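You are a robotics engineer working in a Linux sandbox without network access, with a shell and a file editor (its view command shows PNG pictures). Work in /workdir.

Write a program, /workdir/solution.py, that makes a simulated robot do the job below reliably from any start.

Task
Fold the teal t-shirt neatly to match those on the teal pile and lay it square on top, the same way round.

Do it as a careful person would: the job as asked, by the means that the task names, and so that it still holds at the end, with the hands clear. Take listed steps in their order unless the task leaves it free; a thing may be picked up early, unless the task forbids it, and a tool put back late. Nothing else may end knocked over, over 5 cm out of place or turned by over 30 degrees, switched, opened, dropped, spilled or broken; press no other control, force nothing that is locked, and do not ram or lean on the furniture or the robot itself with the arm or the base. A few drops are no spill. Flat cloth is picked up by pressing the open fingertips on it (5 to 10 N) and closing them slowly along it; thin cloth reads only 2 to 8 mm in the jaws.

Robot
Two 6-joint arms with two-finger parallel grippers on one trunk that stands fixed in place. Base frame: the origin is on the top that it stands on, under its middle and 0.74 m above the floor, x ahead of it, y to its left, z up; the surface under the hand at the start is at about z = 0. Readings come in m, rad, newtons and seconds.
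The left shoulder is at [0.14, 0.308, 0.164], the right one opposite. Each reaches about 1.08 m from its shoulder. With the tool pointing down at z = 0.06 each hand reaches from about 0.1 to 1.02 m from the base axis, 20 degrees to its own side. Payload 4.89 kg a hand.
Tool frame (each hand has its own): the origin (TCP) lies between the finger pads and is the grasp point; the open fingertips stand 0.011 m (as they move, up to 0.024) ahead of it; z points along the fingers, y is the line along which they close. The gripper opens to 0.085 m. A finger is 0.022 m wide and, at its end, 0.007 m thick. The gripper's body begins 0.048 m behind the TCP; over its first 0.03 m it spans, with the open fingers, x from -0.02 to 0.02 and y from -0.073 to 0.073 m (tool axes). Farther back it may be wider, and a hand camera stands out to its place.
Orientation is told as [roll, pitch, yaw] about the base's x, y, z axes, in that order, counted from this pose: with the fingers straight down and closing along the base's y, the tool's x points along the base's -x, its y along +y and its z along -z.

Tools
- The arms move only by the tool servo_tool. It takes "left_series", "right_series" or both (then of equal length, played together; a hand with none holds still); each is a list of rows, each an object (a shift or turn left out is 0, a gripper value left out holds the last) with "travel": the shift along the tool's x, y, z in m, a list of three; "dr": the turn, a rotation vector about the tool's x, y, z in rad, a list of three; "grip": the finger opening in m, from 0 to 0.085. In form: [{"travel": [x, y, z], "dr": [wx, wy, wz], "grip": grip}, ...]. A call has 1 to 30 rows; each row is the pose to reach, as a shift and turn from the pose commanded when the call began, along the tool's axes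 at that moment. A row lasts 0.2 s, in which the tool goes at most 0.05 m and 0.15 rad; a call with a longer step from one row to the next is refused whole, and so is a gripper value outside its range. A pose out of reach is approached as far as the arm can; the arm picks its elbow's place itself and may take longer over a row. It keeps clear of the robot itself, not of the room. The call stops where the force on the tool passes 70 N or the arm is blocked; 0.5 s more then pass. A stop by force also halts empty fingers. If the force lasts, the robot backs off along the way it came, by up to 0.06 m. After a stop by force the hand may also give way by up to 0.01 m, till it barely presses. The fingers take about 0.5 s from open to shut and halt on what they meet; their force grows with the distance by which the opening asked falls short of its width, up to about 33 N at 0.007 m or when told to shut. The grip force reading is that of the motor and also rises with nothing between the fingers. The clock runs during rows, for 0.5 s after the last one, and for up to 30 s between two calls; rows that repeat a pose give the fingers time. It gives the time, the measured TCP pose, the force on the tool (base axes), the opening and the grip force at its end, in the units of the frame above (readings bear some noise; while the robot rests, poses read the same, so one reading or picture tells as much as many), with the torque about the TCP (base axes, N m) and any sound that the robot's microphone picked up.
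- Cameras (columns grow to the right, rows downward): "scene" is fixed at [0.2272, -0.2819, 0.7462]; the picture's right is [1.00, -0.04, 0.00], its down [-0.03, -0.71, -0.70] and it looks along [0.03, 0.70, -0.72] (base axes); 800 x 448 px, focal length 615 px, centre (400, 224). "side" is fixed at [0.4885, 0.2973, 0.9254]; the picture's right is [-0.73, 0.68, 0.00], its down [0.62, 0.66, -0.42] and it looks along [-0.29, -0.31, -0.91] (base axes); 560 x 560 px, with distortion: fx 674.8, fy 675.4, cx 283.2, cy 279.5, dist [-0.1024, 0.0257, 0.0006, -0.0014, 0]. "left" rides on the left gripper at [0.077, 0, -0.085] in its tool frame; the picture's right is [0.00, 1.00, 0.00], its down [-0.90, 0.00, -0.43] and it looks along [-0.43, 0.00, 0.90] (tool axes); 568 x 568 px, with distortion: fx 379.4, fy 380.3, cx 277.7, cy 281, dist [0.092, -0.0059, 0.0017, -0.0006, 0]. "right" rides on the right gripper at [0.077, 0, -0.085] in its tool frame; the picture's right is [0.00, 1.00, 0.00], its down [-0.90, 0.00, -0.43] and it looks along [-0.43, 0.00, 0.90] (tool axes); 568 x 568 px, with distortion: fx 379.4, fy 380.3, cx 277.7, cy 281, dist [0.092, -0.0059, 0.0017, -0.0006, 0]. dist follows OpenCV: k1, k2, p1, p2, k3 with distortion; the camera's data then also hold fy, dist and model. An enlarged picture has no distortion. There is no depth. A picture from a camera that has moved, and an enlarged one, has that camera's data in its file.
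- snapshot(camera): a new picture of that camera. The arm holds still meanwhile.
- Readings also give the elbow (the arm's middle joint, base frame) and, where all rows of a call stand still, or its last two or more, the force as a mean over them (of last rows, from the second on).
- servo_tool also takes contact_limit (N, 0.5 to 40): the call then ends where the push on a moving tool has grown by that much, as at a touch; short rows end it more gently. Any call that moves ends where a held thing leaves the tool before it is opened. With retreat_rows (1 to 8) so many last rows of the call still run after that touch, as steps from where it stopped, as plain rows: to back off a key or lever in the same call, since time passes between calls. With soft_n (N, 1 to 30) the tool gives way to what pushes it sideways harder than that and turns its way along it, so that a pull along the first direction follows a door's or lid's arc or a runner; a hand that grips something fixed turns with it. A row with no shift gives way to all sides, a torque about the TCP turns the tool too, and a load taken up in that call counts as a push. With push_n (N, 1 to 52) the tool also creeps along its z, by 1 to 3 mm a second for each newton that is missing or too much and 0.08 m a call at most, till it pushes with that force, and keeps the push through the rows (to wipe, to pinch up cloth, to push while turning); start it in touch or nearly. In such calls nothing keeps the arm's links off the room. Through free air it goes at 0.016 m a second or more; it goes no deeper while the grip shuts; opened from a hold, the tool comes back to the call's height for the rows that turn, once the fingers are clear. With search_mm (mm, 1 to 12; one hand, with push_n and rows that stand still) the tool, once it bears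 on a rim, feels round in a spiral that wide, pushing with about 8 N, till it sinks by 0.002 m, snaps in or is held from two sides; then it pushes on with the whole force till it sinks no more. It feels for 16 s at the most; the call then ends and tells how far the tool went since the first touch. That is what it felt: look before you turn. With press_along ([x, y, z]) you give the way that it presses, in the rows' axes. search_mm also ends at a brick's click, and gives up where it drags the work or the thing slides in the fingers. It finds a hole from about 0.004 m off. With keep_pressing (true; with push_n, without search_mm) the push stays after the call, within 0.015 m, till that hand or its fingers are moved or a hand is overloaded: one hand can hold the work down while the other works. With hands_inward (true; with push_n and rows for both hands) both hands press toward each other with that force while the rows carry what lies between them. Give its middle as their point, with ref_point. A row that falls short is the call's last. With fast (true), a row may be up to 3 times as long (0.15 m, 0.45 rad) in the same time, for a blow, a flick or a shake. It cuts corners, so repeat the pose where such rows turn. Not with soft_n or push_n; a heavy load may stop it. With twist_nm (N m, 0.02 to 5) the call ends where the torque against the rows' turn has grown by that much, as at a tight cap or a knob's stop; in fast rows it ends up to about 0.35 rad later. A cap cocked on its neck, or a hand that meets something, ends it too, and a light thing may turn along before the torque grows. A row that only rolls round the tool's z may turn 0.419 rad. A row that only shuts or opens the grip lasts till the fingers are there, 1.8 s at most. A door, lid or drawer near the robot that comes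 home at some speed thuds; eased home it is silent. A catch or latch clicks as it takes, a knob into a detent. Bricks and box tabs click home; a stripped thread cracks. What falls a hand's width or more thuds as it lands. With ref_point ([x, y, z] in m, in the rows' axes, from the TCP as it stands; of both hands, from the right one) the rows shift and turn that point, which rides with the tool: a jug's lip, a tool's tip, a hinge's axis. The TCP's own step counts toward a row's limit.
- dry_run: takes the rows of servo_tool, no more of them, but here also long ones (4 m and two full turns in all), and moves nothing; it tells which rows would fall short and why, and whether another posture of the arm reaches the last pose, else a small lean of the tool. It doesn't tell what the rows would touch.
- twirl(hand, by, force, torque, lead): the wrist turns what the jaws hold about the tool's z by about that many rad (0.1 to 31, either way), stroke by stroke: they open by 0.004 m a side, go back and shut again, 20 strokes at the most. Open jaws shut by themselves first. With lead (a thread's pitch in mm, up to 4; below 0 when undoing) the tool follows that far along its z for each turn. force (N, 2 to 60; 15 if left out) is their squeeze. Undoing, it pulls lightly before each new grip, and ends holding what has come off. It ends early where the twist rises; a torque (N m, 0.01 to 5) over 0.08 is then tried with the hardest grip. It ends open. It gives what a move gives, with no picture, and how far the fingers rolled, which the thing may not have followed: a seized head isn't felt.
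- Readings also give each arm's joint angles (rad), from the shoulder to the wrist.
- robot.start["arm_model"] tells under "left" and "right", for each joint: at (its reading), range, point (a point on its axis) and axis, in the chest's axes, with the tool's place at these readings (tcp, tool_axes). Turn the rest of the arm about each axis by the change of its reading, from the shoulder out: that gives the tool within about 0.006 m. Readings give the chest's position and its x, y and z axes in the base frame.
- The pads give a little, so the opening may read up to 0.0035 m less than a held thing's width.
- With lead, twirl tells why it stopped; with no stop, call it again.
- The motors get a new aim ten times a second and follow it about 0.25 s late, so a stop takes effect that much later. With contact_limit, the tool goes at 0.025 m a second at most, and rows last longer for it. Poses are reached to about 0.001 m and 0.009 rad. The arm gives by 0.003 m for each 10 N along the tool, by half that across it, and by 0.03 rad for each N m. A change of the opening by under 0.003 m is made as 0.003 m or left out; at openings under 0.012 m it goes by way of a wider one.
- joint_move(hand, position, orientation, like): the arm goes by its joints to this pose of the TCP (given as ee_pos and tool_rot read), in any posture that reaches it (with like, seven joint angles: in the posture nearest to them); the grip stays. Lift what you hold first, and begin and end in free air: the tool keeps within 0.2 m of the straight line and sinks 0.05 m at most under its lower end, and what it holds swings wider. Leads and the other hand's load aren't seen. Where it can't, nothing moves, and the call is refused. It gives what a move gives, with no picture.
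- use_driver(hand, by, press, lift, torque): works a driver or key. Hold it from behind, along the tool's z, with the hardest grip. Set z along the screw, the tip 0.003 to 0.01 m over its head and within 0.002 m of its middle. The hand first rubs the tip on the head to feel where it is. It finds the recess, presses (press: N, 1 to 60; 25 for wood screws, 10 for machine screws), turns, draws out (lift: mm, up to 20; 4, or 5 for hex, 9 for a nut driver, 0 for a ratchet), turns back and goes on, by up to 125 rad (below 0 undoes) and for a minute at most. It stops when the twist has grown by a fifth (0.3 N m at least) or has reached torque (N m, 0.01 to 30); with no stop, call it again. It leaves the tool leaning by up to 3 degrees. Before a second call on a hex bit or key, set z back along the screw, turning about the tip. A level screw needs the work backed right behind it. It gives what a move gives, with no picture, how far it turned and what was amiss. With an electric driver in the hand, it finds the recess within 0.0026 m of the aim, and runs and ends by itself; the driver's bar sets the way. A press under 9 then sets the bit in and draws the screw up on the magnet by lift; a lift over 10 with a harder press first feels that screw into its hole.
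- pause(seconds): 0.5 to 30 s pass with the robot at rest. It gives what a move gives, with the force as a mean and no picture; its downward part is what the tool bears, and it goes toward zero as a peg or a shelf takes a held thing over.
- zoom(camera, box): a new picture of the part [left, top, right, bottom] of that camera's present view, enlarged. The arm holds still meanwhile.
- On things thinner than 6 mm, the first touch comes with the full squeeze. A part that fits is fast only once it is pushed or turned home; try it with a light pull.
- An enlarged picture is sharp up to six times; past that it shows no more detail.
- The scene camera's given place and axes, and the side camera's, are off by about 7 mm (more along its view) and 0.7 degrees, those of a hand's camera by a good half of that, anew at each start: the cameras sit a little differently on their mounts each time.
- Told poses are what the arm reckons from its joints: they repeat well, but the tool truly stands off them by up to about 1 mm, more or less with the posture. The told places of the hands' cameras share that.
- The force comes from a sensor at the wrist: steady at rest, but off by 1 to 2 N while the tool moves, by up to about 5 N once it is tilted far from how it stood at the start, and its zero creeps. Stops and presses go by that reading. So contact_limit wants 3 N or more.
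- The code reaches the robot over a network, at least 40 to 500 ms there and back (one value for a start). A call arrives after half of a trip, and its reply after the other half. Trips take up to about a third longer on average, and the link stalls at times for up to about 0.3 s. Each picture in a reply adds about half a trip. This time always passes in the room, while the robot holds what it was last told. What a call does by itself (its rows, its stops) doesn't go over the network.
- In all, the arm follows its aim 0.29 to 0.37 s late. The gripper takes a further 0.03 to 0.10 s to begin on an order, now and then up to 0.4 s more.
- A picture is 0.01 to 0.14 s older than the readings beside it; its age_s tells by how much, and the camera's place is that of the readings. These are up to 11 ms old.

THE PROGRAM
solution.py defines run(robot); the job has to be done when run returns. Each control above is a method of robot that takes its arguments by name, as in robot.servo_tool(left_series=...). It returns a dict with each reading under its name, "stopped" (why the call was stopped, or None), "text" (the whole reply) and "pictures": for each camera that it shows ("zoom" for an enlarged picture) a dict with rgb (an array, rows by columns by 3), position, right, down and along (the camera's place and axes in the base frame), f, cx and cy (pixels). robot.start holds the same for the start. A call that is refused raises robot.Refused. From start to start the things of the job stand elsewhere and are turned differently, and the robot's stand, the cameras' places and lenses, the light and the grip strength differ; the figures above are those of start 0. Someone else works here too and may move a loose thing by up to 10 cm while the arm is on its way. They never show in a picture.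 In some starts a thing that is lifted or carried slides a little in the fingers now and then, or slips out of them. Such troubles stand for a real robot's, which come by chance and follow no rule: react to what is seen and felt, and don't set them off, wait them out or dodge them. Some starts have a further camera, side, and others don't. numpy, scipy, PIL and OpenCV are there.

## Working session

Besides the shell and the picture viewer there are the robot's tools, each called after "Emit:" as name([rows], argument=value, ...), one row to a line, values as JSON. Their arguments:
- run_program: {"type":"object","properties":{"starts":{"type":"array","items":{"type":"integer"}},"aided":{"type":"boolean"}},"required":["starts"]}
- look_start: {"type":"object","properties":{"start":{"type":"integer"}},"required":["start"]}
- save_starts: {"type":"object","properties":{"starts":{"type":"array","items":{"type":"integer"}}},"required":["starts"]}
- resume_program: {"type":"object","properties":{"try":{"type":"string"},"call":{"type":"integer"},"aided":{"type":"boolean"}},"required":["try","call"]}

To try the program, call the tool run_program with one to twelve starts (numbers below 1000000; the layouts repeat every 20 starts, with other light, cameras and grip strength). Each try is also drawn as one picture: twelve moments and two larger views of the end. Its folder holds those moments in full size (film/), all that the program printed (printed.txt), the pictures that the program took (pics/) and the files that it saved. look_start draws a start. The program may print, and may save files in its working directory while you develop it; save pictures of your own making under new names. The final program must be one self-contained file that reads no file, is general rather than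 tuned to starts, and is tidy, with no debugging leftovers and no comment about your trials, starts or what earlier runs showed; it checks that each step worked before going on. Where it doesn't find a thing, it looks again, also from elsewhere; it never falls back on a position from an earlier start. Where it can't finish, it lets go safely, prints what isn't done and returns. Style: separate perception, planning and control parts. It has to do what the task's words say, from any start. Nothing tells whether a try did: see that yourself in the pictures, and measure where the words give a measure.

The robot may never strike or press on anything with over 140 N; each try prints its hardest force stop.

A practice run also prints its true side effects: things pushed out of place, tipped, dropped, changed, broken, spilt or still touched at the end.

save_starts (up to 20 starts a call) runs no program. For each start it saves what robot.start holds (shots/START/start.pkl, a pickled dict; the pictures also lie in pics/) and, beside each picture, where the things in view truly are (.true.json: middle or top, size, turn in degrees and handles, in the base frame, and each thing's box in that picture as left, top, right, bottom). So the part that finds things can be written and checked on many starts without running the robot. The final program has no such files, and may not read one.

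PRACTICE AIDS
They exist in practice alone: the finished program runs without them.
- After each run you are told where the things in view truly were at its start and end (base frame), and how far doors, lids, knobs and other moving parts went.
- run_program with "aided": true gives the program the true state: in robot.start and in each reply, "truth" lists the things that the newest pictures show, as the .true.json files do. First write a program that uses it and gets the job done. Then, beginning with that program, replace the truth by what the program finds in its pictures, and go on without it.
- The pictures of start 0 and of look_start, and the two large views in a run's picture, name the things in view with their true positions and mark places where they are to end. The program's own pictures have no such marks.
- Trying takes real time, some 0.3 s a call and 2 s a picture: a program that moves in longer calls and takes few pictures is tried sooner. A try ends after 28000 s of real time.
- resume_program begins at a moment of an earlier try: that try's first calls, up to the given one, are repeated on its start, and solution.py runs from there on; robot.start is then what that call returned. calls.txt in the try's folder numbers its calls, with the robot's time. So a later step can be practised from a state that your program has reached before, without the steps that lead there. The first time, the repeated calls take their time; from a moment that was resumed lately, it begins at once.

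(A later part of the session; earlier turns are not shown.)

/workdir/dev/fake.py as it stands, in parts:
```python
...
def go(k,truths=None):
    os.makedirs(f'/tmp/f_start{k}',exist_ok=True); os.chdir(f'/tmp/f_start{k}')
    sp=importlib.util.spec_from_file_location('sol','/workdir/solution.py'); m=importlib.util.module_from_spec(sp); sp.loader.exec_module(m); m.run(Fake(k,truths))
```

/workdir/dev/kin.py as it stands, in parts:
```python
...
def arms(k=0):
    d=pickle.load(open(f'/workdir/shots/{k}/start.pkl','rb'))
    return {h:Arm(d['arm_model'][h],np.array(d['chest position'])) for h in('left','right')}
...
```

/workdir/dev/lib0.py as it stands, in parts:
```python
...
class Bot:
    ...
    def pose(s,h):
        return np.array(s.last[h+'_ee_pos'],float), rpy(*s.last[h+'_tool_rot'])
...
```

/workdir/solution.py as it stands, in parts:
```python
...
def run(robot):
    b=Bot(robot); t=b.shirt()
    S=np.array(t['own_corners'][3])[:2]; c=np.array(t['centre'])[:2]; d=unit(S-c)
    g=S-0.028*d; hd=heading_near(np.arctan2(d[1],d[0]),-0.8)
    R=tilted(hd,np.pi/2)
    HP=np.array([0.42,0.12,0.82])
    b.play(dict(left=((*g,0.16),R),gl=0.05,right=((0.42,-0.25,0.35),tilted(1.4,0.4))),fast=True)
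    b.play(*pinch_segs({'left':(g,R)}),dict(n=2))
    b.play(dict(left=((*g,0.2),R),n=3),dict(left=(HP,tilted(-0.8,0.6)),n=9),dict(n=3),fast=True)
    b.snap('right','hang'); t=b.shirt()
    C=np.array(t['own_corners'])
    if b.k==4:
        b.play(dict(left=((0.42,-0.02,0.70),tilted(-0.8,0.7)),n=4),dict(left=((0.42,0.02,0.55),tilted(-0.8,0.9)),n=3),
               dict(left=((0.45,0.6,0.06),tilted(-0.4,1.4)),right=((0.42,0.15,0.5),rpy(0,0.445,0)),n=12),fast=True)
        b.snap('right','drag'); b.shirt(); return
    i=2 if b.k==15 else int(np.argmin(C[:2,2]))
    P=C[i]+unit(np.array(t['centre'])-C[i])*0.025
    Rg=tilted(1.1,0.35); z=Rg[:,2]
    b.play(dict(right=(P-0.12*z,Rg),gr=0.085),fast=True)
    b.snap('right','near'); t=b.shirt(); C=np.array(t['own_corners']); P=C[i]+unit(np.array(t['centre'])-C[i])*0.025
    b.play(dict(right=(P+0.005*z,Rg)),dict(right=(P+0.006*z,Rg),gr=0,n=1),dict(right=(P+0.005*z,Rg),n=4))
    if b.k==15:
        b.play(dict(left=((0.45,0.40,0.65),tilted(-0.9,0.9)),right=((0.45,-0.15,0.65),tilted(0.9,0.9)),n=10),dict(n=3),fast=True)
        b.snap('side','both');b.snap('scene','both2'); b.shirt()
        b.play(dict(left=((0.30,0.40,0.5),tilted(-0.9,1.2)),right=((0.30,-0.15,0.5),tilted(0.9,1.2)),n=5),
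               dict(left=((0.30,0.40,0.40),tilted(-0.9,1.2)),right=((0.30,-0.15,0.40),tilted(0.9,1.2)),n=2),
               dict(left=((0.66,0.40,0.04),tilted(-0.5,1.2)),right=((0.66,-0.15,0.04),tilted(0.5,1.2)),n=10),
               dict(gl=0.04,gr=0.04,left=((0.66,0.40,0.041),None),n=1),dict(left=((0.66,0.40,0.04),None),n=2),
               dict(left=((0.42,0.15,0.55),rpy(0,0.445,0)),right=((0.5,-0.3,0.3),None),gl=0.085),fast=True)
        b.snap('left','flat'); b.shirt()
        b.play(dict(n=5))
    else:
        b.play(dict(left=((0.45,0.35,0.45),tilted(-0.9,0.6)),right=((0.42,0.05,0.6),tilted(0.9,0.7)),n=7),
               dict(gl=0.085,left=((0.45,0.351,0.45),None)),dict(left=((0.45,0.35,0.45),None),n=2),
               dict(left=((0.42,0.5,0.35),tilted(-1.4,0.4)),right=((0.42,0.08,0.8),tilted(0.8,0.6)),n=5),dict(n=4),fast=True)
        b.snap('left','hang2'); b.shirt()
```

```bash
cd /workdir; sed -i 's/right=((0.42,-0.25,0.35),tilted(1.4,0.4))/right=((0.36,-0.28,0.42),tilted(1.3,0.7))/; s/left=((0.42,0.5,0.35),tilted(-1.4,0.4))/left=((0.40,0.48,0.42),tilted(-1.4,0.7))/; s/Rg=tilted(1.1,0.35)/Rg=tilted(0.85,0.5)/' solution.py; cat > dev/tf.py <<'E'
import fake,sys
T=[{'name':'teal t-shirt','centre':[.42,.12,.45],'own_corners':[[.42,.12,.14],[.45,.2,.35],[.38,.1,.2],[.42,.12,.82]],'neck':[0,0,0],'lies_open':0,'top_z':0}]
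for k in map(int,sys.argv[1:]): print(k); fake.go(k,[T]*9)
E
cd dev; python3 tf.py 15 2 4 | grep -v truth | cut -c1-150 | grep -B1 '!!'
```

```text
[1 servo_tool] 19:18:16 real 0s sim 1.8 t=1.8 l [0.336, 0.36, 0.16] F[0, 0, 0] o0.05 r [0.36, -0.28, 0.42] F[0, 0, 0] o0.085
     !! right sound: joint step 0.67
--
[5 servo_tool] 19:18:16 real 0s sim 1.8 t=10.6 l [0.42, 0.12, 0.82] F[0, 0, 0] o0.004 r [0.314, 0.022, 0.283] F[0, 0, 0] o0.085
     !! right sound: joint step 1.27
--
[1 servo_tool] 19:18:16 real 0s sim 1.8 t=1.8 l [0.365, 0.342, 0.16] F[0, 0, 0] o0.05 r [0.36, -0.28, 0.42] F[0, 0, 0] o0.085
     !! right sound: joint step 0.88
--
[5 servo_tool] 19:18:16 real 0s sim 2.0 t=10.8 l [0.42, 0.12, 0.82] F[0, 0, 0] o0.004 r [0.35, 0.041, 0.223] F[0, 0, 0] o0.085
     !! right sound: joint step 1.02
--
[1 servo_tool] 19:18:16 real 0s sim 2.0 t=2.0 l [0.391, 0.354, 0.16] F[0, 0, 0] o0.05 r [0.36, -0.28, 0.42] F[0, 0, 0] o0.085
     !! right sound: joint step 0.76
--
[5 servo_tool] 19:18:16 real 0s sim 5.0 t=14.0 l [0.45, 0.6, 0.06] F[0, 0, 0] o0.004 r [0.45, 0.146, 0.072] F[0, 0, 0] o0.085
     !! right hand out of reach (18, np.float64(0.943), array([0.42, 0.15, 0.5 ]), array([ 0.65,  1.95,  0.03, -1.15,  1.22,  0.67]))
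     !! right sound: joint step 1.65
```

```bash
cd /workdir; sed -i 's/right=((0.42,0.15,0.5),rpy(0,0.445,0))/right=((0.42,0.12,0.5),tilted(0.6,2.0))/' solution.py; cd dev; python3 tf.py 4 | grep -v truth | cut -c1-150 | grep -B1 '!!'
```

```text
[1 servo_tool] 19:18:25 real 0s sim 2.0 t=2.0 l [0.391, 0.354, 0.16] F[0, 0, 0] o0.05 r [0.36, -0.28, 0.42] F[0, 0, 0] o0.085
     !! right sound: joint step 0.76
--
[5 servo_tool] 19:18:25 real 0s sim 5.0 t=14.0 l [0.45, 0.6, 0.06] F[0, 0, 0] o0.004 r [0.468, 0.114, 0.086] F[0, 0, 0] o0.085
     !! right hand out of reach (17, np.float64(0.941), array([0.42, 0.09, 0.49]), array([ 0.69,  1.95,  0.03, -1.15,  1.49,  0.07]))
     !! right sound: joint step 1.97
```

Emit:
run_program(starts=[15,2,4], aided=true)

```text
start 15: the program ran to its end; ended at 27 s after 13 calls; force stops 0; side effects: none; picture: runs/003_start15/film.png
truly, at the start (base frame, m): teal t-shirt middle [0.361, 0.245, 0.026], its own corners (two of the hem, then the upper outer ends) [[0.312, 0.211, 0.006], [0.328, 0.263, 0.002], [0.378, 0.214, 0.001], [0.33, 0.388, 0.007]], the middle of its top edge [0.393, 0.291, 0.002], 20% lying open
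truly, at the end (base frame, m): teal t-shirt middle [0.588, 0.131, 0.007], its own corners (two of the hem, then the upper outer ends) [[0.34, 0.269, 0.002], [0.39, -0.079, 0.008], [0.673, -0.101, 0.001], [0.681, 0.411, 0.007]], the middle of its top edge [0.623, 0.155, 0.002], 73% lying open; folded teal t-shirt middle [0.185, -0.202, 0.031], turned -68.0 degrees; folded teal t-shirt middle [0.198, -0.202, 0.01], turned -71.0 degrees
   truth {'own_corners': [[0.312, 0.211, 0.006], [0.328, 0.263, 0.002], [0.378, 0.214, 0.001], [0.33, 0.388, 0.007]], 'neck': [0.393, 0.291, 0.002], 'lies_open': 0.2, 'top_z': 0.08}
[1 servo_tool] 19:19:14 real 2s sim 2.7 t=2.7 l [0.336, 0.361, 0.16] F[0.1, 0.5, 0.6] o0.0504 r [0.36, -0.28, 0.42] F[2.0, -0.1, 0.1] o0.0853
[2 servo_tool] 19:20:20 real 65s sim 4.3 t=7.0 l [0.337, 0.36, 0.027] F[-1.1, 0.3, 3.0] o0.004 r [0.36, -0.28, 0.42] F[2.3, 0.1, -0.2] o0.0853
[3 servo_tool] 19:21:32 real 72s sim 3.7 t=10.7 l [0.421, 0.12, 0.821] F[0.5, 1.1, -1.3] o0.004 r [0.36, -0.28, 0.42] F[2.0, -0.1, 0.1] o0.0853
[4 snapshot] 19:21:34 real 3s
   truth {'own_corners': [[0.424, 0.066, 0.642], [0.445, 0.063, 0.538], [0.504, 0.064, 0.491], [0.414, 0.127, 0.792]], 'neck': [0.419, 0.131, 0.617], 'lies_open': 0.11, 'top_z': 0.846}
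[5 servo_tool] 19:21:51 real 17s sim 1.9 t=12.6 l [0.421, 0.12, 0.821] F[0.1, 1.0, -1.5] o0.004 r [0.428, -0.014, 0.573] F[1.7, 0.2, -0.2] o0.0853
[6 snapshot] 19:21:55 real 4s
   truth {'own_corners': [[0.423, 0.074, 0.643], [0.445, 0.073, 0.538], [0.506, 0.067, 0.492], [0.414, 0.127, 0.793]], 'neck': [0.421, 0.131, 0.617], 'lies_open': 0.11, 'top_z': 0.846}
[7 servo_tool] 19:22:42 real 46s sim 2.4 t=15.0 l [0.421, 0.12, 0.821] F[0.3, 1.2, -1.2] o0.004 r [0.503, 0.072, 0.514] F[2.4, -0.5, -0.6] o0.0023
[8 servo_tool] 19:23:37 real 55s sim 3.3 t=18.3 l [0.451, 0.4, 0.65] F[0.2, -3.5, -0.4] o0.0036 r [0.45, -0.148, 0.65] F[2.2, 4.3, -0.9] o0.0023
[9 snapshot] 19:23:39 real 2s
[10 snapshot] 19:23:41 real 2s
   truth {'own_corners': [[0.467, 0.262, 0.311], [0.448, -0.069, 0.343], [0.472, -0.135, 0.612], [0.441, 0.413, 0.625]], 'neck': [0.474, 0.146, 0.574], 'lies_open': 0.13, 'top_z': 0.673}
[11 servo_tool] 19:24:07 real 26s sim 6.4 t=24.7 l [0.42, 0.15, 0.551] F[-0.2, -0.4, 0.6] o0.0848 r [0.5, -0.3, 0.3] F[1.2, 0.6, -0.6] o0.0403
[12 snapshot] 19:24:09 real 2s
   truth {'own_corners': [[0.34, 0.269, 0.002], [0.39, -0.079, 0.008], [0.673, -0.101, 0.001], [0.681, 0.411, 0.007]], 'neck': [0.623, 0.155, 0.002], 'lies_open': 0.73, 'top_z': 0.032}
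[13 servo_tool] 19:24:10 real 1s sim 1.8 t=26.5 l [0.42, 0.15, 0.551] F[-0.3, -0.8, -0.1] o0.0848 r [0.5, -0.3, 0.3] F[1.0, 0.5, -0.9] o0.0403

start 2: the program ran to its end; ended at 21 s after 9 calls; force stops 0; side effects: club tee is still touched; picture: runs/003_start2/film.png
truly, at the start (base frame, m): teal t-shirt middle [0.361, 0.224, 0.026], its own corners (two of the hem, then the upper outer ends) [[0.306, 0.203, 0.006], [0.334, 0.249, 0.002], [0.37, 0.19, 0.001], [0.365, 0.37, 0.007]], the middle of its top edge [0.403, 0.261, 0.002], 20% lying open; folded teal t-shirt middle [0.359, -0.25, 0.031], turned -118.0 degrees; folded teal t-shirt middle [0.364, -0.257, 0.01], turned -121.0 degrees
truly, at the end (base frame, m): teal t-shirt middle [0.445, 0.1, 0.482], its own corners (two of the hem, then the upper outer ends) [[0.443, 0.04, 0.529], [0.426, 0.094, 0.774], [0.475, 0.038, 0.406], [0.469, 0.194, 0.275]], the middle of its top edge [0.414, 0.046, 0.284], 12% lying open
   truth {'own_corners': [[0.306, 0.203, 0.006], [0.334, 0.249, 0.002], [0.37, 0.19, 0.001], [0.365, 0.37, 0.007]], 'neck': [0.403, 0.261, 0.002], 'lies_open': 0.2, 'top_z': 0.08}
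[1 servo_tool] 19:19:14 real 2s sim 2.1 t=2.1 l [0.364, 0.342, 0.159] F[0.0, -0.2, 0.3] o0.0508 r [0.36, -0.28, 0.419] F[-0.4, -2.6, 0.3] o0.0852
[2 servo_tool] 19:20:12 real 57s sim 3.9 t=6.0 l [0.365, 0.342, 0.026] F[-7.4, 0.4, 33.0] o0.0036 r [0.36, -0.28, 0.42] F[0.3, -1.8, 0.6] o0.0852
[3 servo_tool] 19:21:27 real 75s sim 3.8 t=9.8 l [0.42, 0.12, 0.82] F[0.2, -0.3, 0.3] o0.0036 r [0.36, -0.28, 0.42] F[-0.2, -2.3, 0.3] o0.0852
[4 snapshot] 19:21:30 real 3s
   truth {'own_corners': [[0.458, 0.075, 0.453], [0.408, 0.115, 0.296], [0.498, 0.125, 0.355], [0.413, 0.128, 0.794]], 'neck': [0.424, 0.149, 0.601], 'lies_open': 0.12, 'top_z': 0.83}
[5 servo_tool] 19:21:48 real 18s sim 2.4 t=12.2 l [0.42, 0.12, 0.82] F[0.0, -0.3, 0.6] o0.0036 r [0.342, 0.034, 0.378] F[-0.5, -2.4, 0.2] o0.0852
[6 snapshot] 19:21:52 real 4s
   truth {'own_corners': [[0.462, 0.078, 0.453], [0.4, 0.098, 0.295], [0.5, 0.131, 0.356], [0.413, 0.128, 0.794]], 'neck': [0.422, 0.148, 0.601], 'lies_open': 0.13, 'top_z': 0.83}
[7 servo_tool] 19:22:43 real 51s sim 3.4 t=15.6 l [0.42, 0.12, 0.819] F[-0.3, 0.0, 0.1] o0.0036 r [0.408, 0.101, 0.317] F[-0.6, -2.2, -0.1] o0.0016
[8 servo_tool] 19:23:32 real 49s sim 4.6 t=20.2 l [0.4, 0.48, 0.419] F[-0.2, -0.3, 1.3] o0.0848 r [0.42, 0.08, 0.8] F[-0.5, -2.0, -0.8] o0.0016
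[9 snapshot] 19:23:35 real 3s
   truth {'own_corners': [[0.44, 0.045, 0.528], [0.426, 0.095, 0.774], [0.473, 0.044, 0.405], [0.485, 0.204, 0.279]], 'neck': [0.414, 0.062, 0.282], 'lies_open': 0.12, 'top_z': 0.81}

start 4: the program ran to its end; ended at 15 s after 6 calls; force stops 0; side effects: club tee is still touched; picture: runs/003_start4/film.png
truly, at the start (base frame, m): teal t-shirt middle [0.344, 0.246, 0.026], its own corners (two of the hem, then the upper outer ends) [[0.284, 0.247, 0.006], [0.328, 0.279, 0.002], [0.34, 0.211, 0.001], [0.402, 0.38, 0.007]], the middle of its top edge [0.396, 0.265, 0.002], 20% lying open; folded teal t-shirt middle [0.31, -0.231, 0.031], turned -91.0 degrees; folded teal t-shirt middle [0.32, -0.241, 0.01], turned -94.0 degrees
truly, at the end (base frame, m): teal t-shirt middle [0.471, 0.302, 0.024], its own corners (two of the hem, then the upper outer ends) [[0.485, 0.201, 0.023], [0.329, 0.127, 0.002], [0.524, 0.163, 0.001], [0.424, 0.563, 0.088]], the middle of its top edge [0.502, 0.389, 0.004], 37% lying open
   truth {'own_corners': [[0.284, 0.247, 0.006], [0.328, 0.279, 0.002], [0.34, 0.211, 0.001], [0.402, 0.38, 0.007]], 'neck': [0.396, 0.265, 0.002], 'lies_open': 0.2, 'top_z': 0.08}
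[1 servo_tool] 19:19:14 real 2s sim 2.4 t=2.4 l [0.39, 0.354, 0.16] F[0.3, 0.4, -0.7] o0.0499 r [0.36, -0.28, 0.42] F[-1.3, 1.1, -1.0] o0.0851
[2 servo_tool] 19:20:25 real 71s sim 4.2 t=6.6 l [0.391, 0.354, 0.027] F[0.9, 0.1, 2.3] o0.0035 r [0.359, -0.28, 0.42] F[-1.8, 1.1, -1.2] o0.0851
[3 servo_tool] 19:21:33 real 68s sim 3.8 t=10.4 l [0.42, 0.121, 0.821] F[-1.4, 0.1, -1.5] o0.0032 r [0.36, -0.28, 0.42] F[-1.3, 1.2, -1.2] o0.0851
[4 snapshot] 19:21:36 real 3s
   truth {'own_corners': [[0.449, 0.061, 0.456], [0.4, 0.115, 0.299], [0.492, 0.124, 0.357], [0.414, 0.127, 0.794]], 'neck': [0.417, 0.15, 0.607], 'lies_open': 0.12, 'top_z': 0.833}
[5 servo_tool] 19:22:51 real 75s sim 4.7 t=15.1 l [0.447, 0.552, 0.101] F[0.3, 0.2, -0.5] o0.0032 r [0.414, 0.078, 0.492] F[0.1, -1.3, 1.6] o0.0851
     !! right hand out of reach, approached as far as the arm can: row 18 (row 18: joint 3 at its end (1 is at the shoulder); short by 0.009 m and 0.035 rad)
[6 snapshot] 19:22:56 real 5s
   truth {'own_corners': [[0.485, 0.202, 0.023], [0.329, 0.127, 0.002], [0.524, 0.163, 0.001], [0.424, 0.563, 0.088]], 'neck': [0.502, 0.389, 0.004], 'lies_open': 0.37, 'top_z': 0.098}
```

```bash
cd /workdir
cat > dev/show.py <<'E'
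import sys,pickle,cv2,numpy as np,glob,os
def upright(p):
    im=p['rgb']; r,d=p['right'],p['down']
    if abs(p['along'][2])<0.8 and d[2]>0.3: im=im[::-1,::-1]
    return np.ascontiguousarray(im)
def load(f):
    if f.endswith('.pkl'): return upright(pickle.load(open(f,'rb'))['pic'])
    return cv2.imread(f)[...,::-1].copy()
if __name__=='__main__':
    h=int(sys.argv[1]); n=int(sys.argv[2]); ims=[]
    for f in sys.argv[3:]:
        im=load(f); im=cv2.resize(im,(int(im.shape[1]*h/im.shape[0]),h),interpolation=cv2.INTER_AREA)
        cv2.putText(im,f.replace('runs/','').replace('start','s').replace('.pkl','').replace('.png',''),(3,14),0,0.45,(255,0,0),1); ims.append(im)
    rows=[np.hstack(ims[i:i+n]) for i in range(0,len(ims),n)]; W=max(r.shape[1] for r in rows)
    cv2.imwrite('/workdir/dev/v.png',np.vstack([np.pad(r,((0,0),(0,W-r.shape[1]),(0,0))) for r in rows])[...,::-1])
E
python3 dev/show.py 480 3 runs/003_start15/{004*,009*,012*}.pkl runs/003_start2/{004*,009*}.pkl runs/003_start4/006*.pkl
```

```text
(no output)
```

View /workdir/dev/v.png

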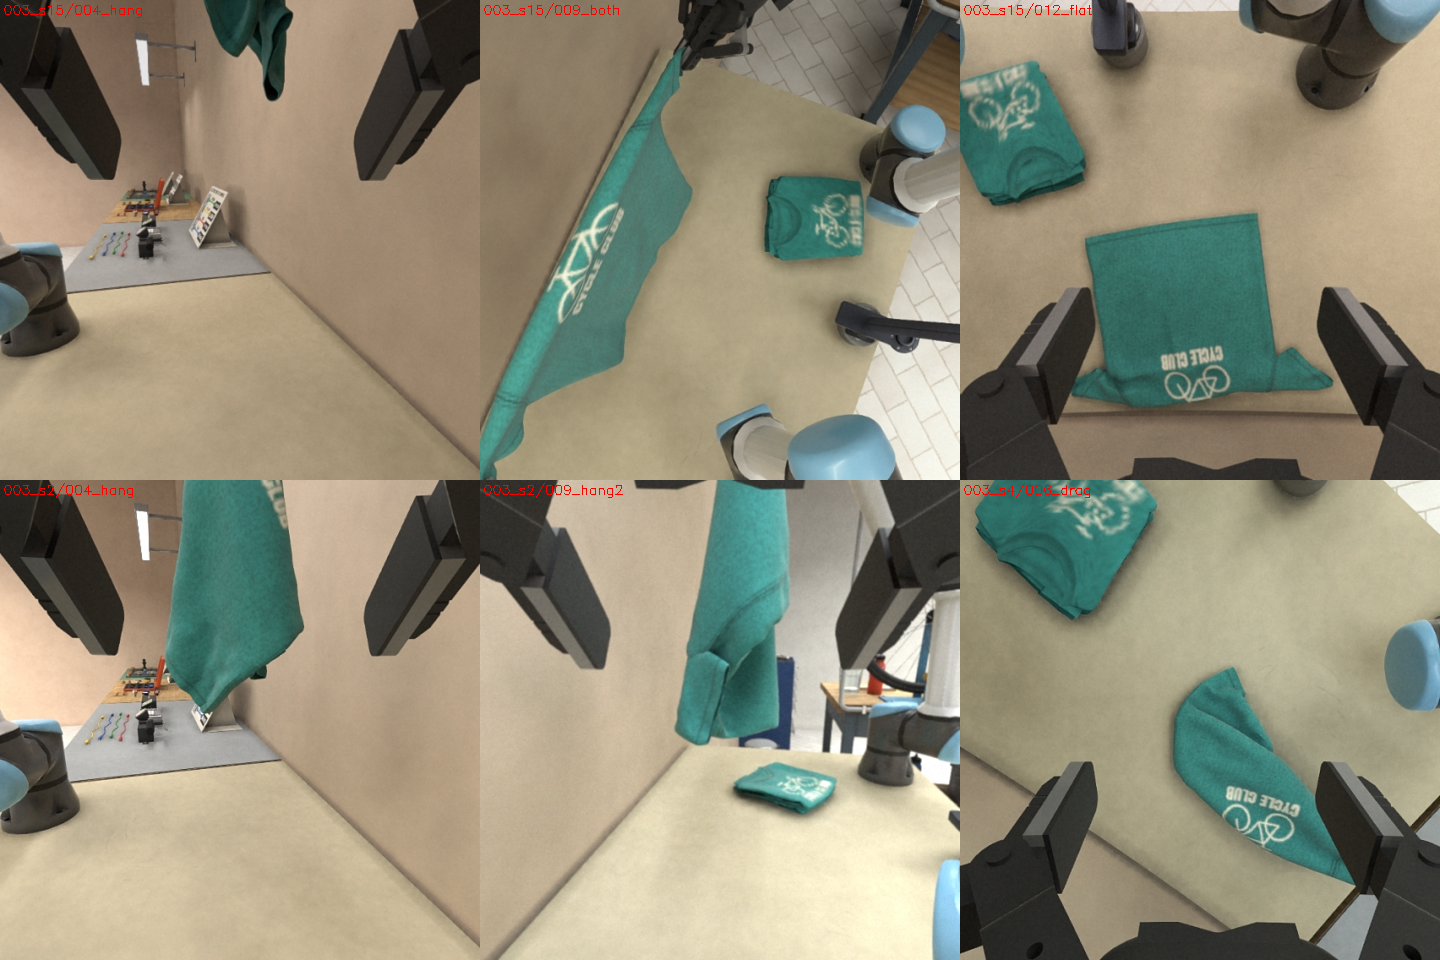

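```bash
cd /workdir
mkdir -p dev/src; cat > dev/src/kinematics.py <<'E'
import numpy as np
from scipy.spatial.transform import Rotation

HANDS = ("left", "right")
TOOL_DOWN = np.diag([-1.0, 1.0, -1.0])
X, Y, Z, ROLL, PITCH, YAW, GRIP = range(7)
OPEN = 0.085


def unit(v):
    v = np.asarray(v, float)
    return v / np.maximum(np.linalg.norm(v, axis=-1, keepdims=True), 1e-12)


def wrap(angle):
    return (angle + np.pi) % (2 * np.pi) - np.pi


def heading(v):
    return float(np.arctan2(v[1], v[0]))


def direction(angle):
    return np.array([np.cos(angle), np.sin(angle)])


def tool_axes(angles):
    """Rotation matrices of the tool for [roll, pitch, yaw] rows."""
    return Rotation.from_euler("xyz", angles).as_matrix() @ TOOL_DOWN


def segment_gaps(a0, a1, b0, b1):
    """Shortest distances between segments; the arguments broadcast."""
    u, v, w = a1 - a0, b1 - b0, a0 - b0
    uu, vv, uv = (u * u).sum(-1) + 1e-12, (v * v).sum(-1) + 1e-12, (u * v).sum(-1)
    uw, vw = (u * w).sum(-1), (v * w).sum(-1)
    s = np.clip((uv * vw - vv * uw) / np.maximum(uu * vv - uv * uv, 1e-12), 0, 1)
    t = np.clip((uv * s + vw) / vv, 0, 1)
    s = np.clip((uv * t - uw) / uu, 0, 1)
    return np.linalg.norm(w + s[..., None] * u - t[..., None] * v, axis=-1)


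class Arm:
    """Closed-form posture of one arm (elbow up) and its outline as capsules."""

    # pedestal, shoulder, upper arm, elbow, forearm, wrist 1, 2 and 3, knuckles, fingers, camera
    RADII = np.array([0.075, 0.06, 0.055, 0.06, 0.045, 0.045, 0.045, 0.045, 0.025, 0.015, 0.025])
    HAND_PARTS = slice(5, None)

    def __init__(self, model, chest):
        points = np.array(model["point"])[[0, 1, 3, 4, 5, 6]] + chest
        across = np.array(model["axis"][1])
        self.base = points[0]
        self.side = 1.0 if self.base[1] < 0 else -1.0
        self.limits = np.array(model["range"])[[0, 1, 3, 4, 5, 6]]
        flat = points - np.outer(points @ across, across)
        self.upper, self.fore, _, self.wrist = np.linalg.norm(np.diff(flat[1:], axis=0), axis=1)
        self.offset = abs((points[5] - points[0]) @ across)
        self.tool = np.linalg.norm(np.array(model["tcp"]) + chest - points[5])

    def solve(self, poses):
        """Joint angles, the margin (rad) to limits and singularities, and capsules for each pose."""
        axes = tool_axes(poses[:, ROLL:GRIP])
        tcp, (tx, ty, tz) = poses[:, :3], axes.transpose(2, 0, 1)
        up = np.array([0.0, 0.0, 1.0])
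        hub = tcp - self.tool * tz
        rel = hub - self.base
        radius = np.hypot(rel[:, 0], rel[:, 1])
        swing = np.arctan2(rel[:, 1], rel[:, 0]) - self.side * np.arcsin(np.minimum(self.offset / radius, 1))
        out = np.c_[np.cos(swing), np.sin(swing), 0 * swing]
        inward = self.side * np.cross(up, out)
        link = unit(self.side * np.cross(tz, inward))
        knee = hub - self.wrist * link
        r, h = ((knee - self.base) * out).sum(1), knee[:, 2] - self.base[2]
        bend = (r * r + h * h - self.upper ** 2 - self.fore ** 2) / (2 * self.upper * self.fore)
        q3 = np.arccos(np.clip(bend, -1, 1))
        q2 = np.arctan2(r, h) - np.arctan2(self.fore * np.sin(q3), self.upper + self.fore * np.cos(q3))
        q4 = q2 + q3 + np.pi / 2 - np.arctan2((link * out).sum(1), link[:, 2])
        q4 = wrap(q4 - self.limits[3].mean()) + self.limits[3].mean()
        q5 = np.arccos(np.clip((tz * inward).sum(1), -1, 1))
        q6 = self.side * np.arctan2((link * ty).sum(1), -(link * tx).sum(1))
        joints = np.c_[self.side * swing, q2, q3, q4, q5, q6]
        margin = np.minimum(joints - self.limits[:, 0], self.limits[:, 1] - joints).min(1)
        margin = np.min([margin, 4 * (0.98 - bend), np.sin(q5) - 0.25, 5 * (radius - self.offset - 0.04)], axis=0)

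        hinge = np.broadcast_to(self.base, hub.shape)
        elbow = hinge + self.upper * (np.sin(q2)[:, None] * out + np.cos(q2)[:, None] * up)
        shift = self.offset * inward
        jaw = (poses[:, GRIP:] / 2 + 0.003) * ty
        knuckle = (0.038 + 0.13 * poses[:, GRIP:]) * ty
        capsules = [(hinge - 0.16 * up, hinge), (hinge, hinge + 1.1 * shift), (hinge + shift, elbow + shift),
                    (elbow + 1.1 * shift, elbow), (elbow, knee - shift), (knee - 1.1 * shift, knee),
                    (knee - 0.015 * link, hub), (hub - 0.015 * tz, tcp - 0.11 * tz),
                    (tcp - 0.075 * tz - knuckle, tcp - 0.075 * tz + knuckle), (tcp - jaw, tcp + jaw),
                    (tcp - 0.13 * tz - 0.05 * tx, tcp - 0.095 * tz + 0.08 * tx)]
        return joints, margin, np.array(capsules).transpose(2, 0, 1, 3)
E
cat > dev/t1.py <<'E'
import sys; sys.path.insert(0,'src')
import kinematics as K, kin, pickle, numpy as np
np.set_printoptions(precision=3,suppress=True,linewidth=200)
d=pickle.load(open('../shots/0/start.pkl','rb')); N=kin.arms(0)
rng=np.random.default_rng(0)
for h in K.HANDS:
    a=K.Arm(d['arm_model'][h],np.array(d['chest position'])); print(a.upper,a.fore,a.wrist,a.offset,a.tool)
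    for i in range(5):
        q=N[h].at+rng.uniform(-.7,.7,6); p,R,P,_=N[h].fk(q)
        e=kin.Rot.from_matrix(R@kin.R0).as_euler('xyz')
        j,m,c=a.solve(np.r_[p,e,0.05][None]); print(q,j[0]-q,m,c[0,4,0]-P[2],c[0,4,1]-P[3])
E
cd dev; python3 t1.py; python3 - <<'E'
# triangulate the mast from fixed cameras: list pixel guesses later
import json,numpy as np
def ray(f,u,v):
    c=json.load(open(f)); d=np.array(c['along'])+np.array(c['right'])*(u-c['cx'])/c['f']+np.array(c['down'])*(v-c['cy'])/c['f']; return np.array(c['position']),d
p,d=ray('../shots/0/pics/000_scene.json',0,315); print([ (p+d*(y-p[1])/d[1]).round(2) for y in(0,)])
p,d=ray('../shots/0/pics/000_scene.json',140,430); print([ (p+d*(y-p[1])/d[1]).round(2) for y in(0,)])
p,d=ray('../shots/3/pics/000_scene.json',55,0); print([ (p+d*(y-p[1])/d[1]).round(2) for y in(0,)])
p,d=ray('../shots/11/pics/000_scene.json',268,360); print([ (p+d*(y-p[1])/d[1]).round(2) for y in(0,)])
p,d=ray('../shots/11/pics/000_scene.json',0,125); print([ (p+d*(y-p[1])/d[1]).round(2) for y in(0,)])
p,d=ray('../shots/0/pics/000_side.json',382,215); print([ (p+d*(z-p[2])/d[2]).round(2) for z in(0.01,)])
E
```

```text
0.4250341185072316 0.3919668702599495 0.1415141688976404 0.13399984999999998 0.1420000704225177
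[-0.427 -0.71   1.304  0.882  2.009 -0.042] [-0.611 -0.332  0.402  0.264 -0.236 -0.596] [-0.311] [ 0.063 -0.195 -0.108] [-0.033 -0.066 -0.124]
[-0.469 -0.066  2.008  2.168  2.013 -1.316] [-0.095  0.073  0.235  0.351 -0.023 -0.102] [0.619] [0.024 0.02  0.001] [-0.044  0.018 -0.103]
[-0.118 -1.041  2.269  1.105  2.079 -0.562] [-0.817 -0.683  0.271  0.025 -0.085 -0.918] [-0.246] [ 0.114 -0.288 -0.279] [-0.091 -0.096 -0.143]
[-0.899 -0.496  1.287  1.033  1.81  -0.414] [-0.125 -0.22   0.402  0.209 -0.032 -0.124] [0.258] [-0.025 -0.075 -0.053] [-0.03  -0.017 -0.108]
[-0.457 -0.55   2.643  2.232  1.831 -0.409] [-0.115  0.33   0.272  0.631 -0.018 -0.117] [-0.053] [0.118 0.054 0.052] [-0.044 -0.004 -0.106]
0.42500653290919926 0.3919856321512722 0.14143280186082893 0.13389672999999996 0.14210014074588384
[ 0.927 -0.087  0.984  1.875  1.607  0.398] [-0.009  0.01   0.259  0.27  -0.007 -0.005] [0.75] [ 0.008 -0.     0.   ] [ 0.043  0.041 -0.09 ]
[0.643 0.614 2.103 1.366 1.672 0.414] [-0.03  -0.171  0.3    0.13   0.03  -0.007] [0.459] [-0.043 -0.048  0.037] [-0.079 -0.079  0.019]
[ 0.795 -0.158  1.343  2.111  1.19   0.836] [0.085 0.093 0.158 0.269 0.069 0.054] [0.702] [0.034 0.021 0.004] [ 0.027  0.062 -0.09 ]
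[0.081 0.535 1.897 1.2   2.099 0.045] [-0.12  -0.2    0.312  0.14   0.113 -0.05 ] [0.552] [-0.076 -0.03   0.036] [-0.11  -0.059  0.009]
[ 0.434 -0.421  1.425  1.98   1.194  0.036] [0.123 0.075 0.206 0.305 0.102 0.071] [0.713] [ 0.038 -0.009  0.012] [ 0.058  0.05  -0.088]
[array([-0.06,  0.  ,  0.38])]
[array([-0.01,  0.  ,  0.19])]
[array([-0.17,  0.  ,  0.73])]
[array([0.07, 0.  , 0.11])]
[array([-0.09,  0.  ,  0.45])]
[array([0.01, 0.01, 0.01])]
```

```bash
cd /workdir/dev; python3 - <<'E'
s=open('src/kinematics.py').read()
s=s.replace("""        self.upper, self.fore, _, self.wrist = np.linalg.norm(np.diff(flat[1:], axis=0), axis=1)
""","""        self.upper, self.fore = np.linalg.norm(np.diff(flat[1:4], axis=0), axis=1)
        self.wrist = abs((points[5] - points[4]) @ model["axis"][5])
""").replace("""self.tool = np.linalg.norm(np.array(model["tcp"]) + chest - points[5])""","""self.tool = abs((model["tcp"] + chest - points[4]) @ model["axis"][6])""")
open('src/kinematics.py','w').write(s)
E
python3 t1.py
```

```text
0.4250341185072316 0.3919668702599495 0.10008651000000002 0.13399984999999998 0.24203614000000004
[-0.427 -0.71   1.304  0.882  2.009 -0.042] [ 0.001  0.    -0.    -0.     0.     0.001] [-0.173] [-0.003  0.007  0.   ] [-0.003  0.006  0.   ]
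[-0.469 -0.066  2.008  2.168  2.013 -1.316] [-0. -0.  0. -0. -0. -0.] [0.654] [-0.003  0.006 -0.   ] [-0.003  0.006 -0.   ]
[-0.118 -1.041  2.269  1.105  2.079 -0.562] [ 0. -0. -0. -0. -0.  0.] [-0.029] [-0.001  0.007 -0.   ] [-0.001  0.007  0.   ]
[-0.899 -0.496  1.287  1.033  1.81  -0.414] [ 0. -0. -0. -0.  0.  0.] [0.226] [-0.006  0.004 -0.   ] [-0.006  0.004 -0.   ]
[-0.457 -0.55   2.643  2.232  1.831 -0.409] [ 0. -0. -0. -0. -0.  0.] [0.219] [-0.003  0.006 -0.   ] [-0.003  0.006 -0.   ]
0.42500653290919926 0.3919856321512722 0.10002115000000002 0.13389672999999996 0.24210911
[ 0.927 -0.087  0.984  1.875  1.607  0.398] [ 0. -0. -0. -0.  0.  0.] [0.749] [ 0.006 -0.004  0.   ] [ 0.006 -0.004 -0.   ]
[0.643 0.614 2.103 1.366 1.672 0.414] [ 0. -0. -0. -0. -0.  0.] [0.745] [ 0.004 -0.006  0.   ] [ 0.004 -0.006  0.   ]
[ 0.795 -0.158  1.343  2.111  1.19   0.836] [0. 0. 0. 0. 0. 0.] [0.678] [ 0.005 -0.005  0.   ] [ 0.005 -0.005 -0.   ]
[0.081 0.535 1.897 1.2   2.099 0.045] [ 0. -0. -0. -0. -0.  0.] [0.614] [ 0.001 -0.007 -0.   ] [ 0.001 -0.007  0.   ]
[ 0.434 -0.421  1.425  1.98   1.194  0.036] [0. 0. 0. 0. 0. 0.] [0.39] [ 0.003 -0.006  0.   ] [ 0.003 -0.006 -0.   ]
```

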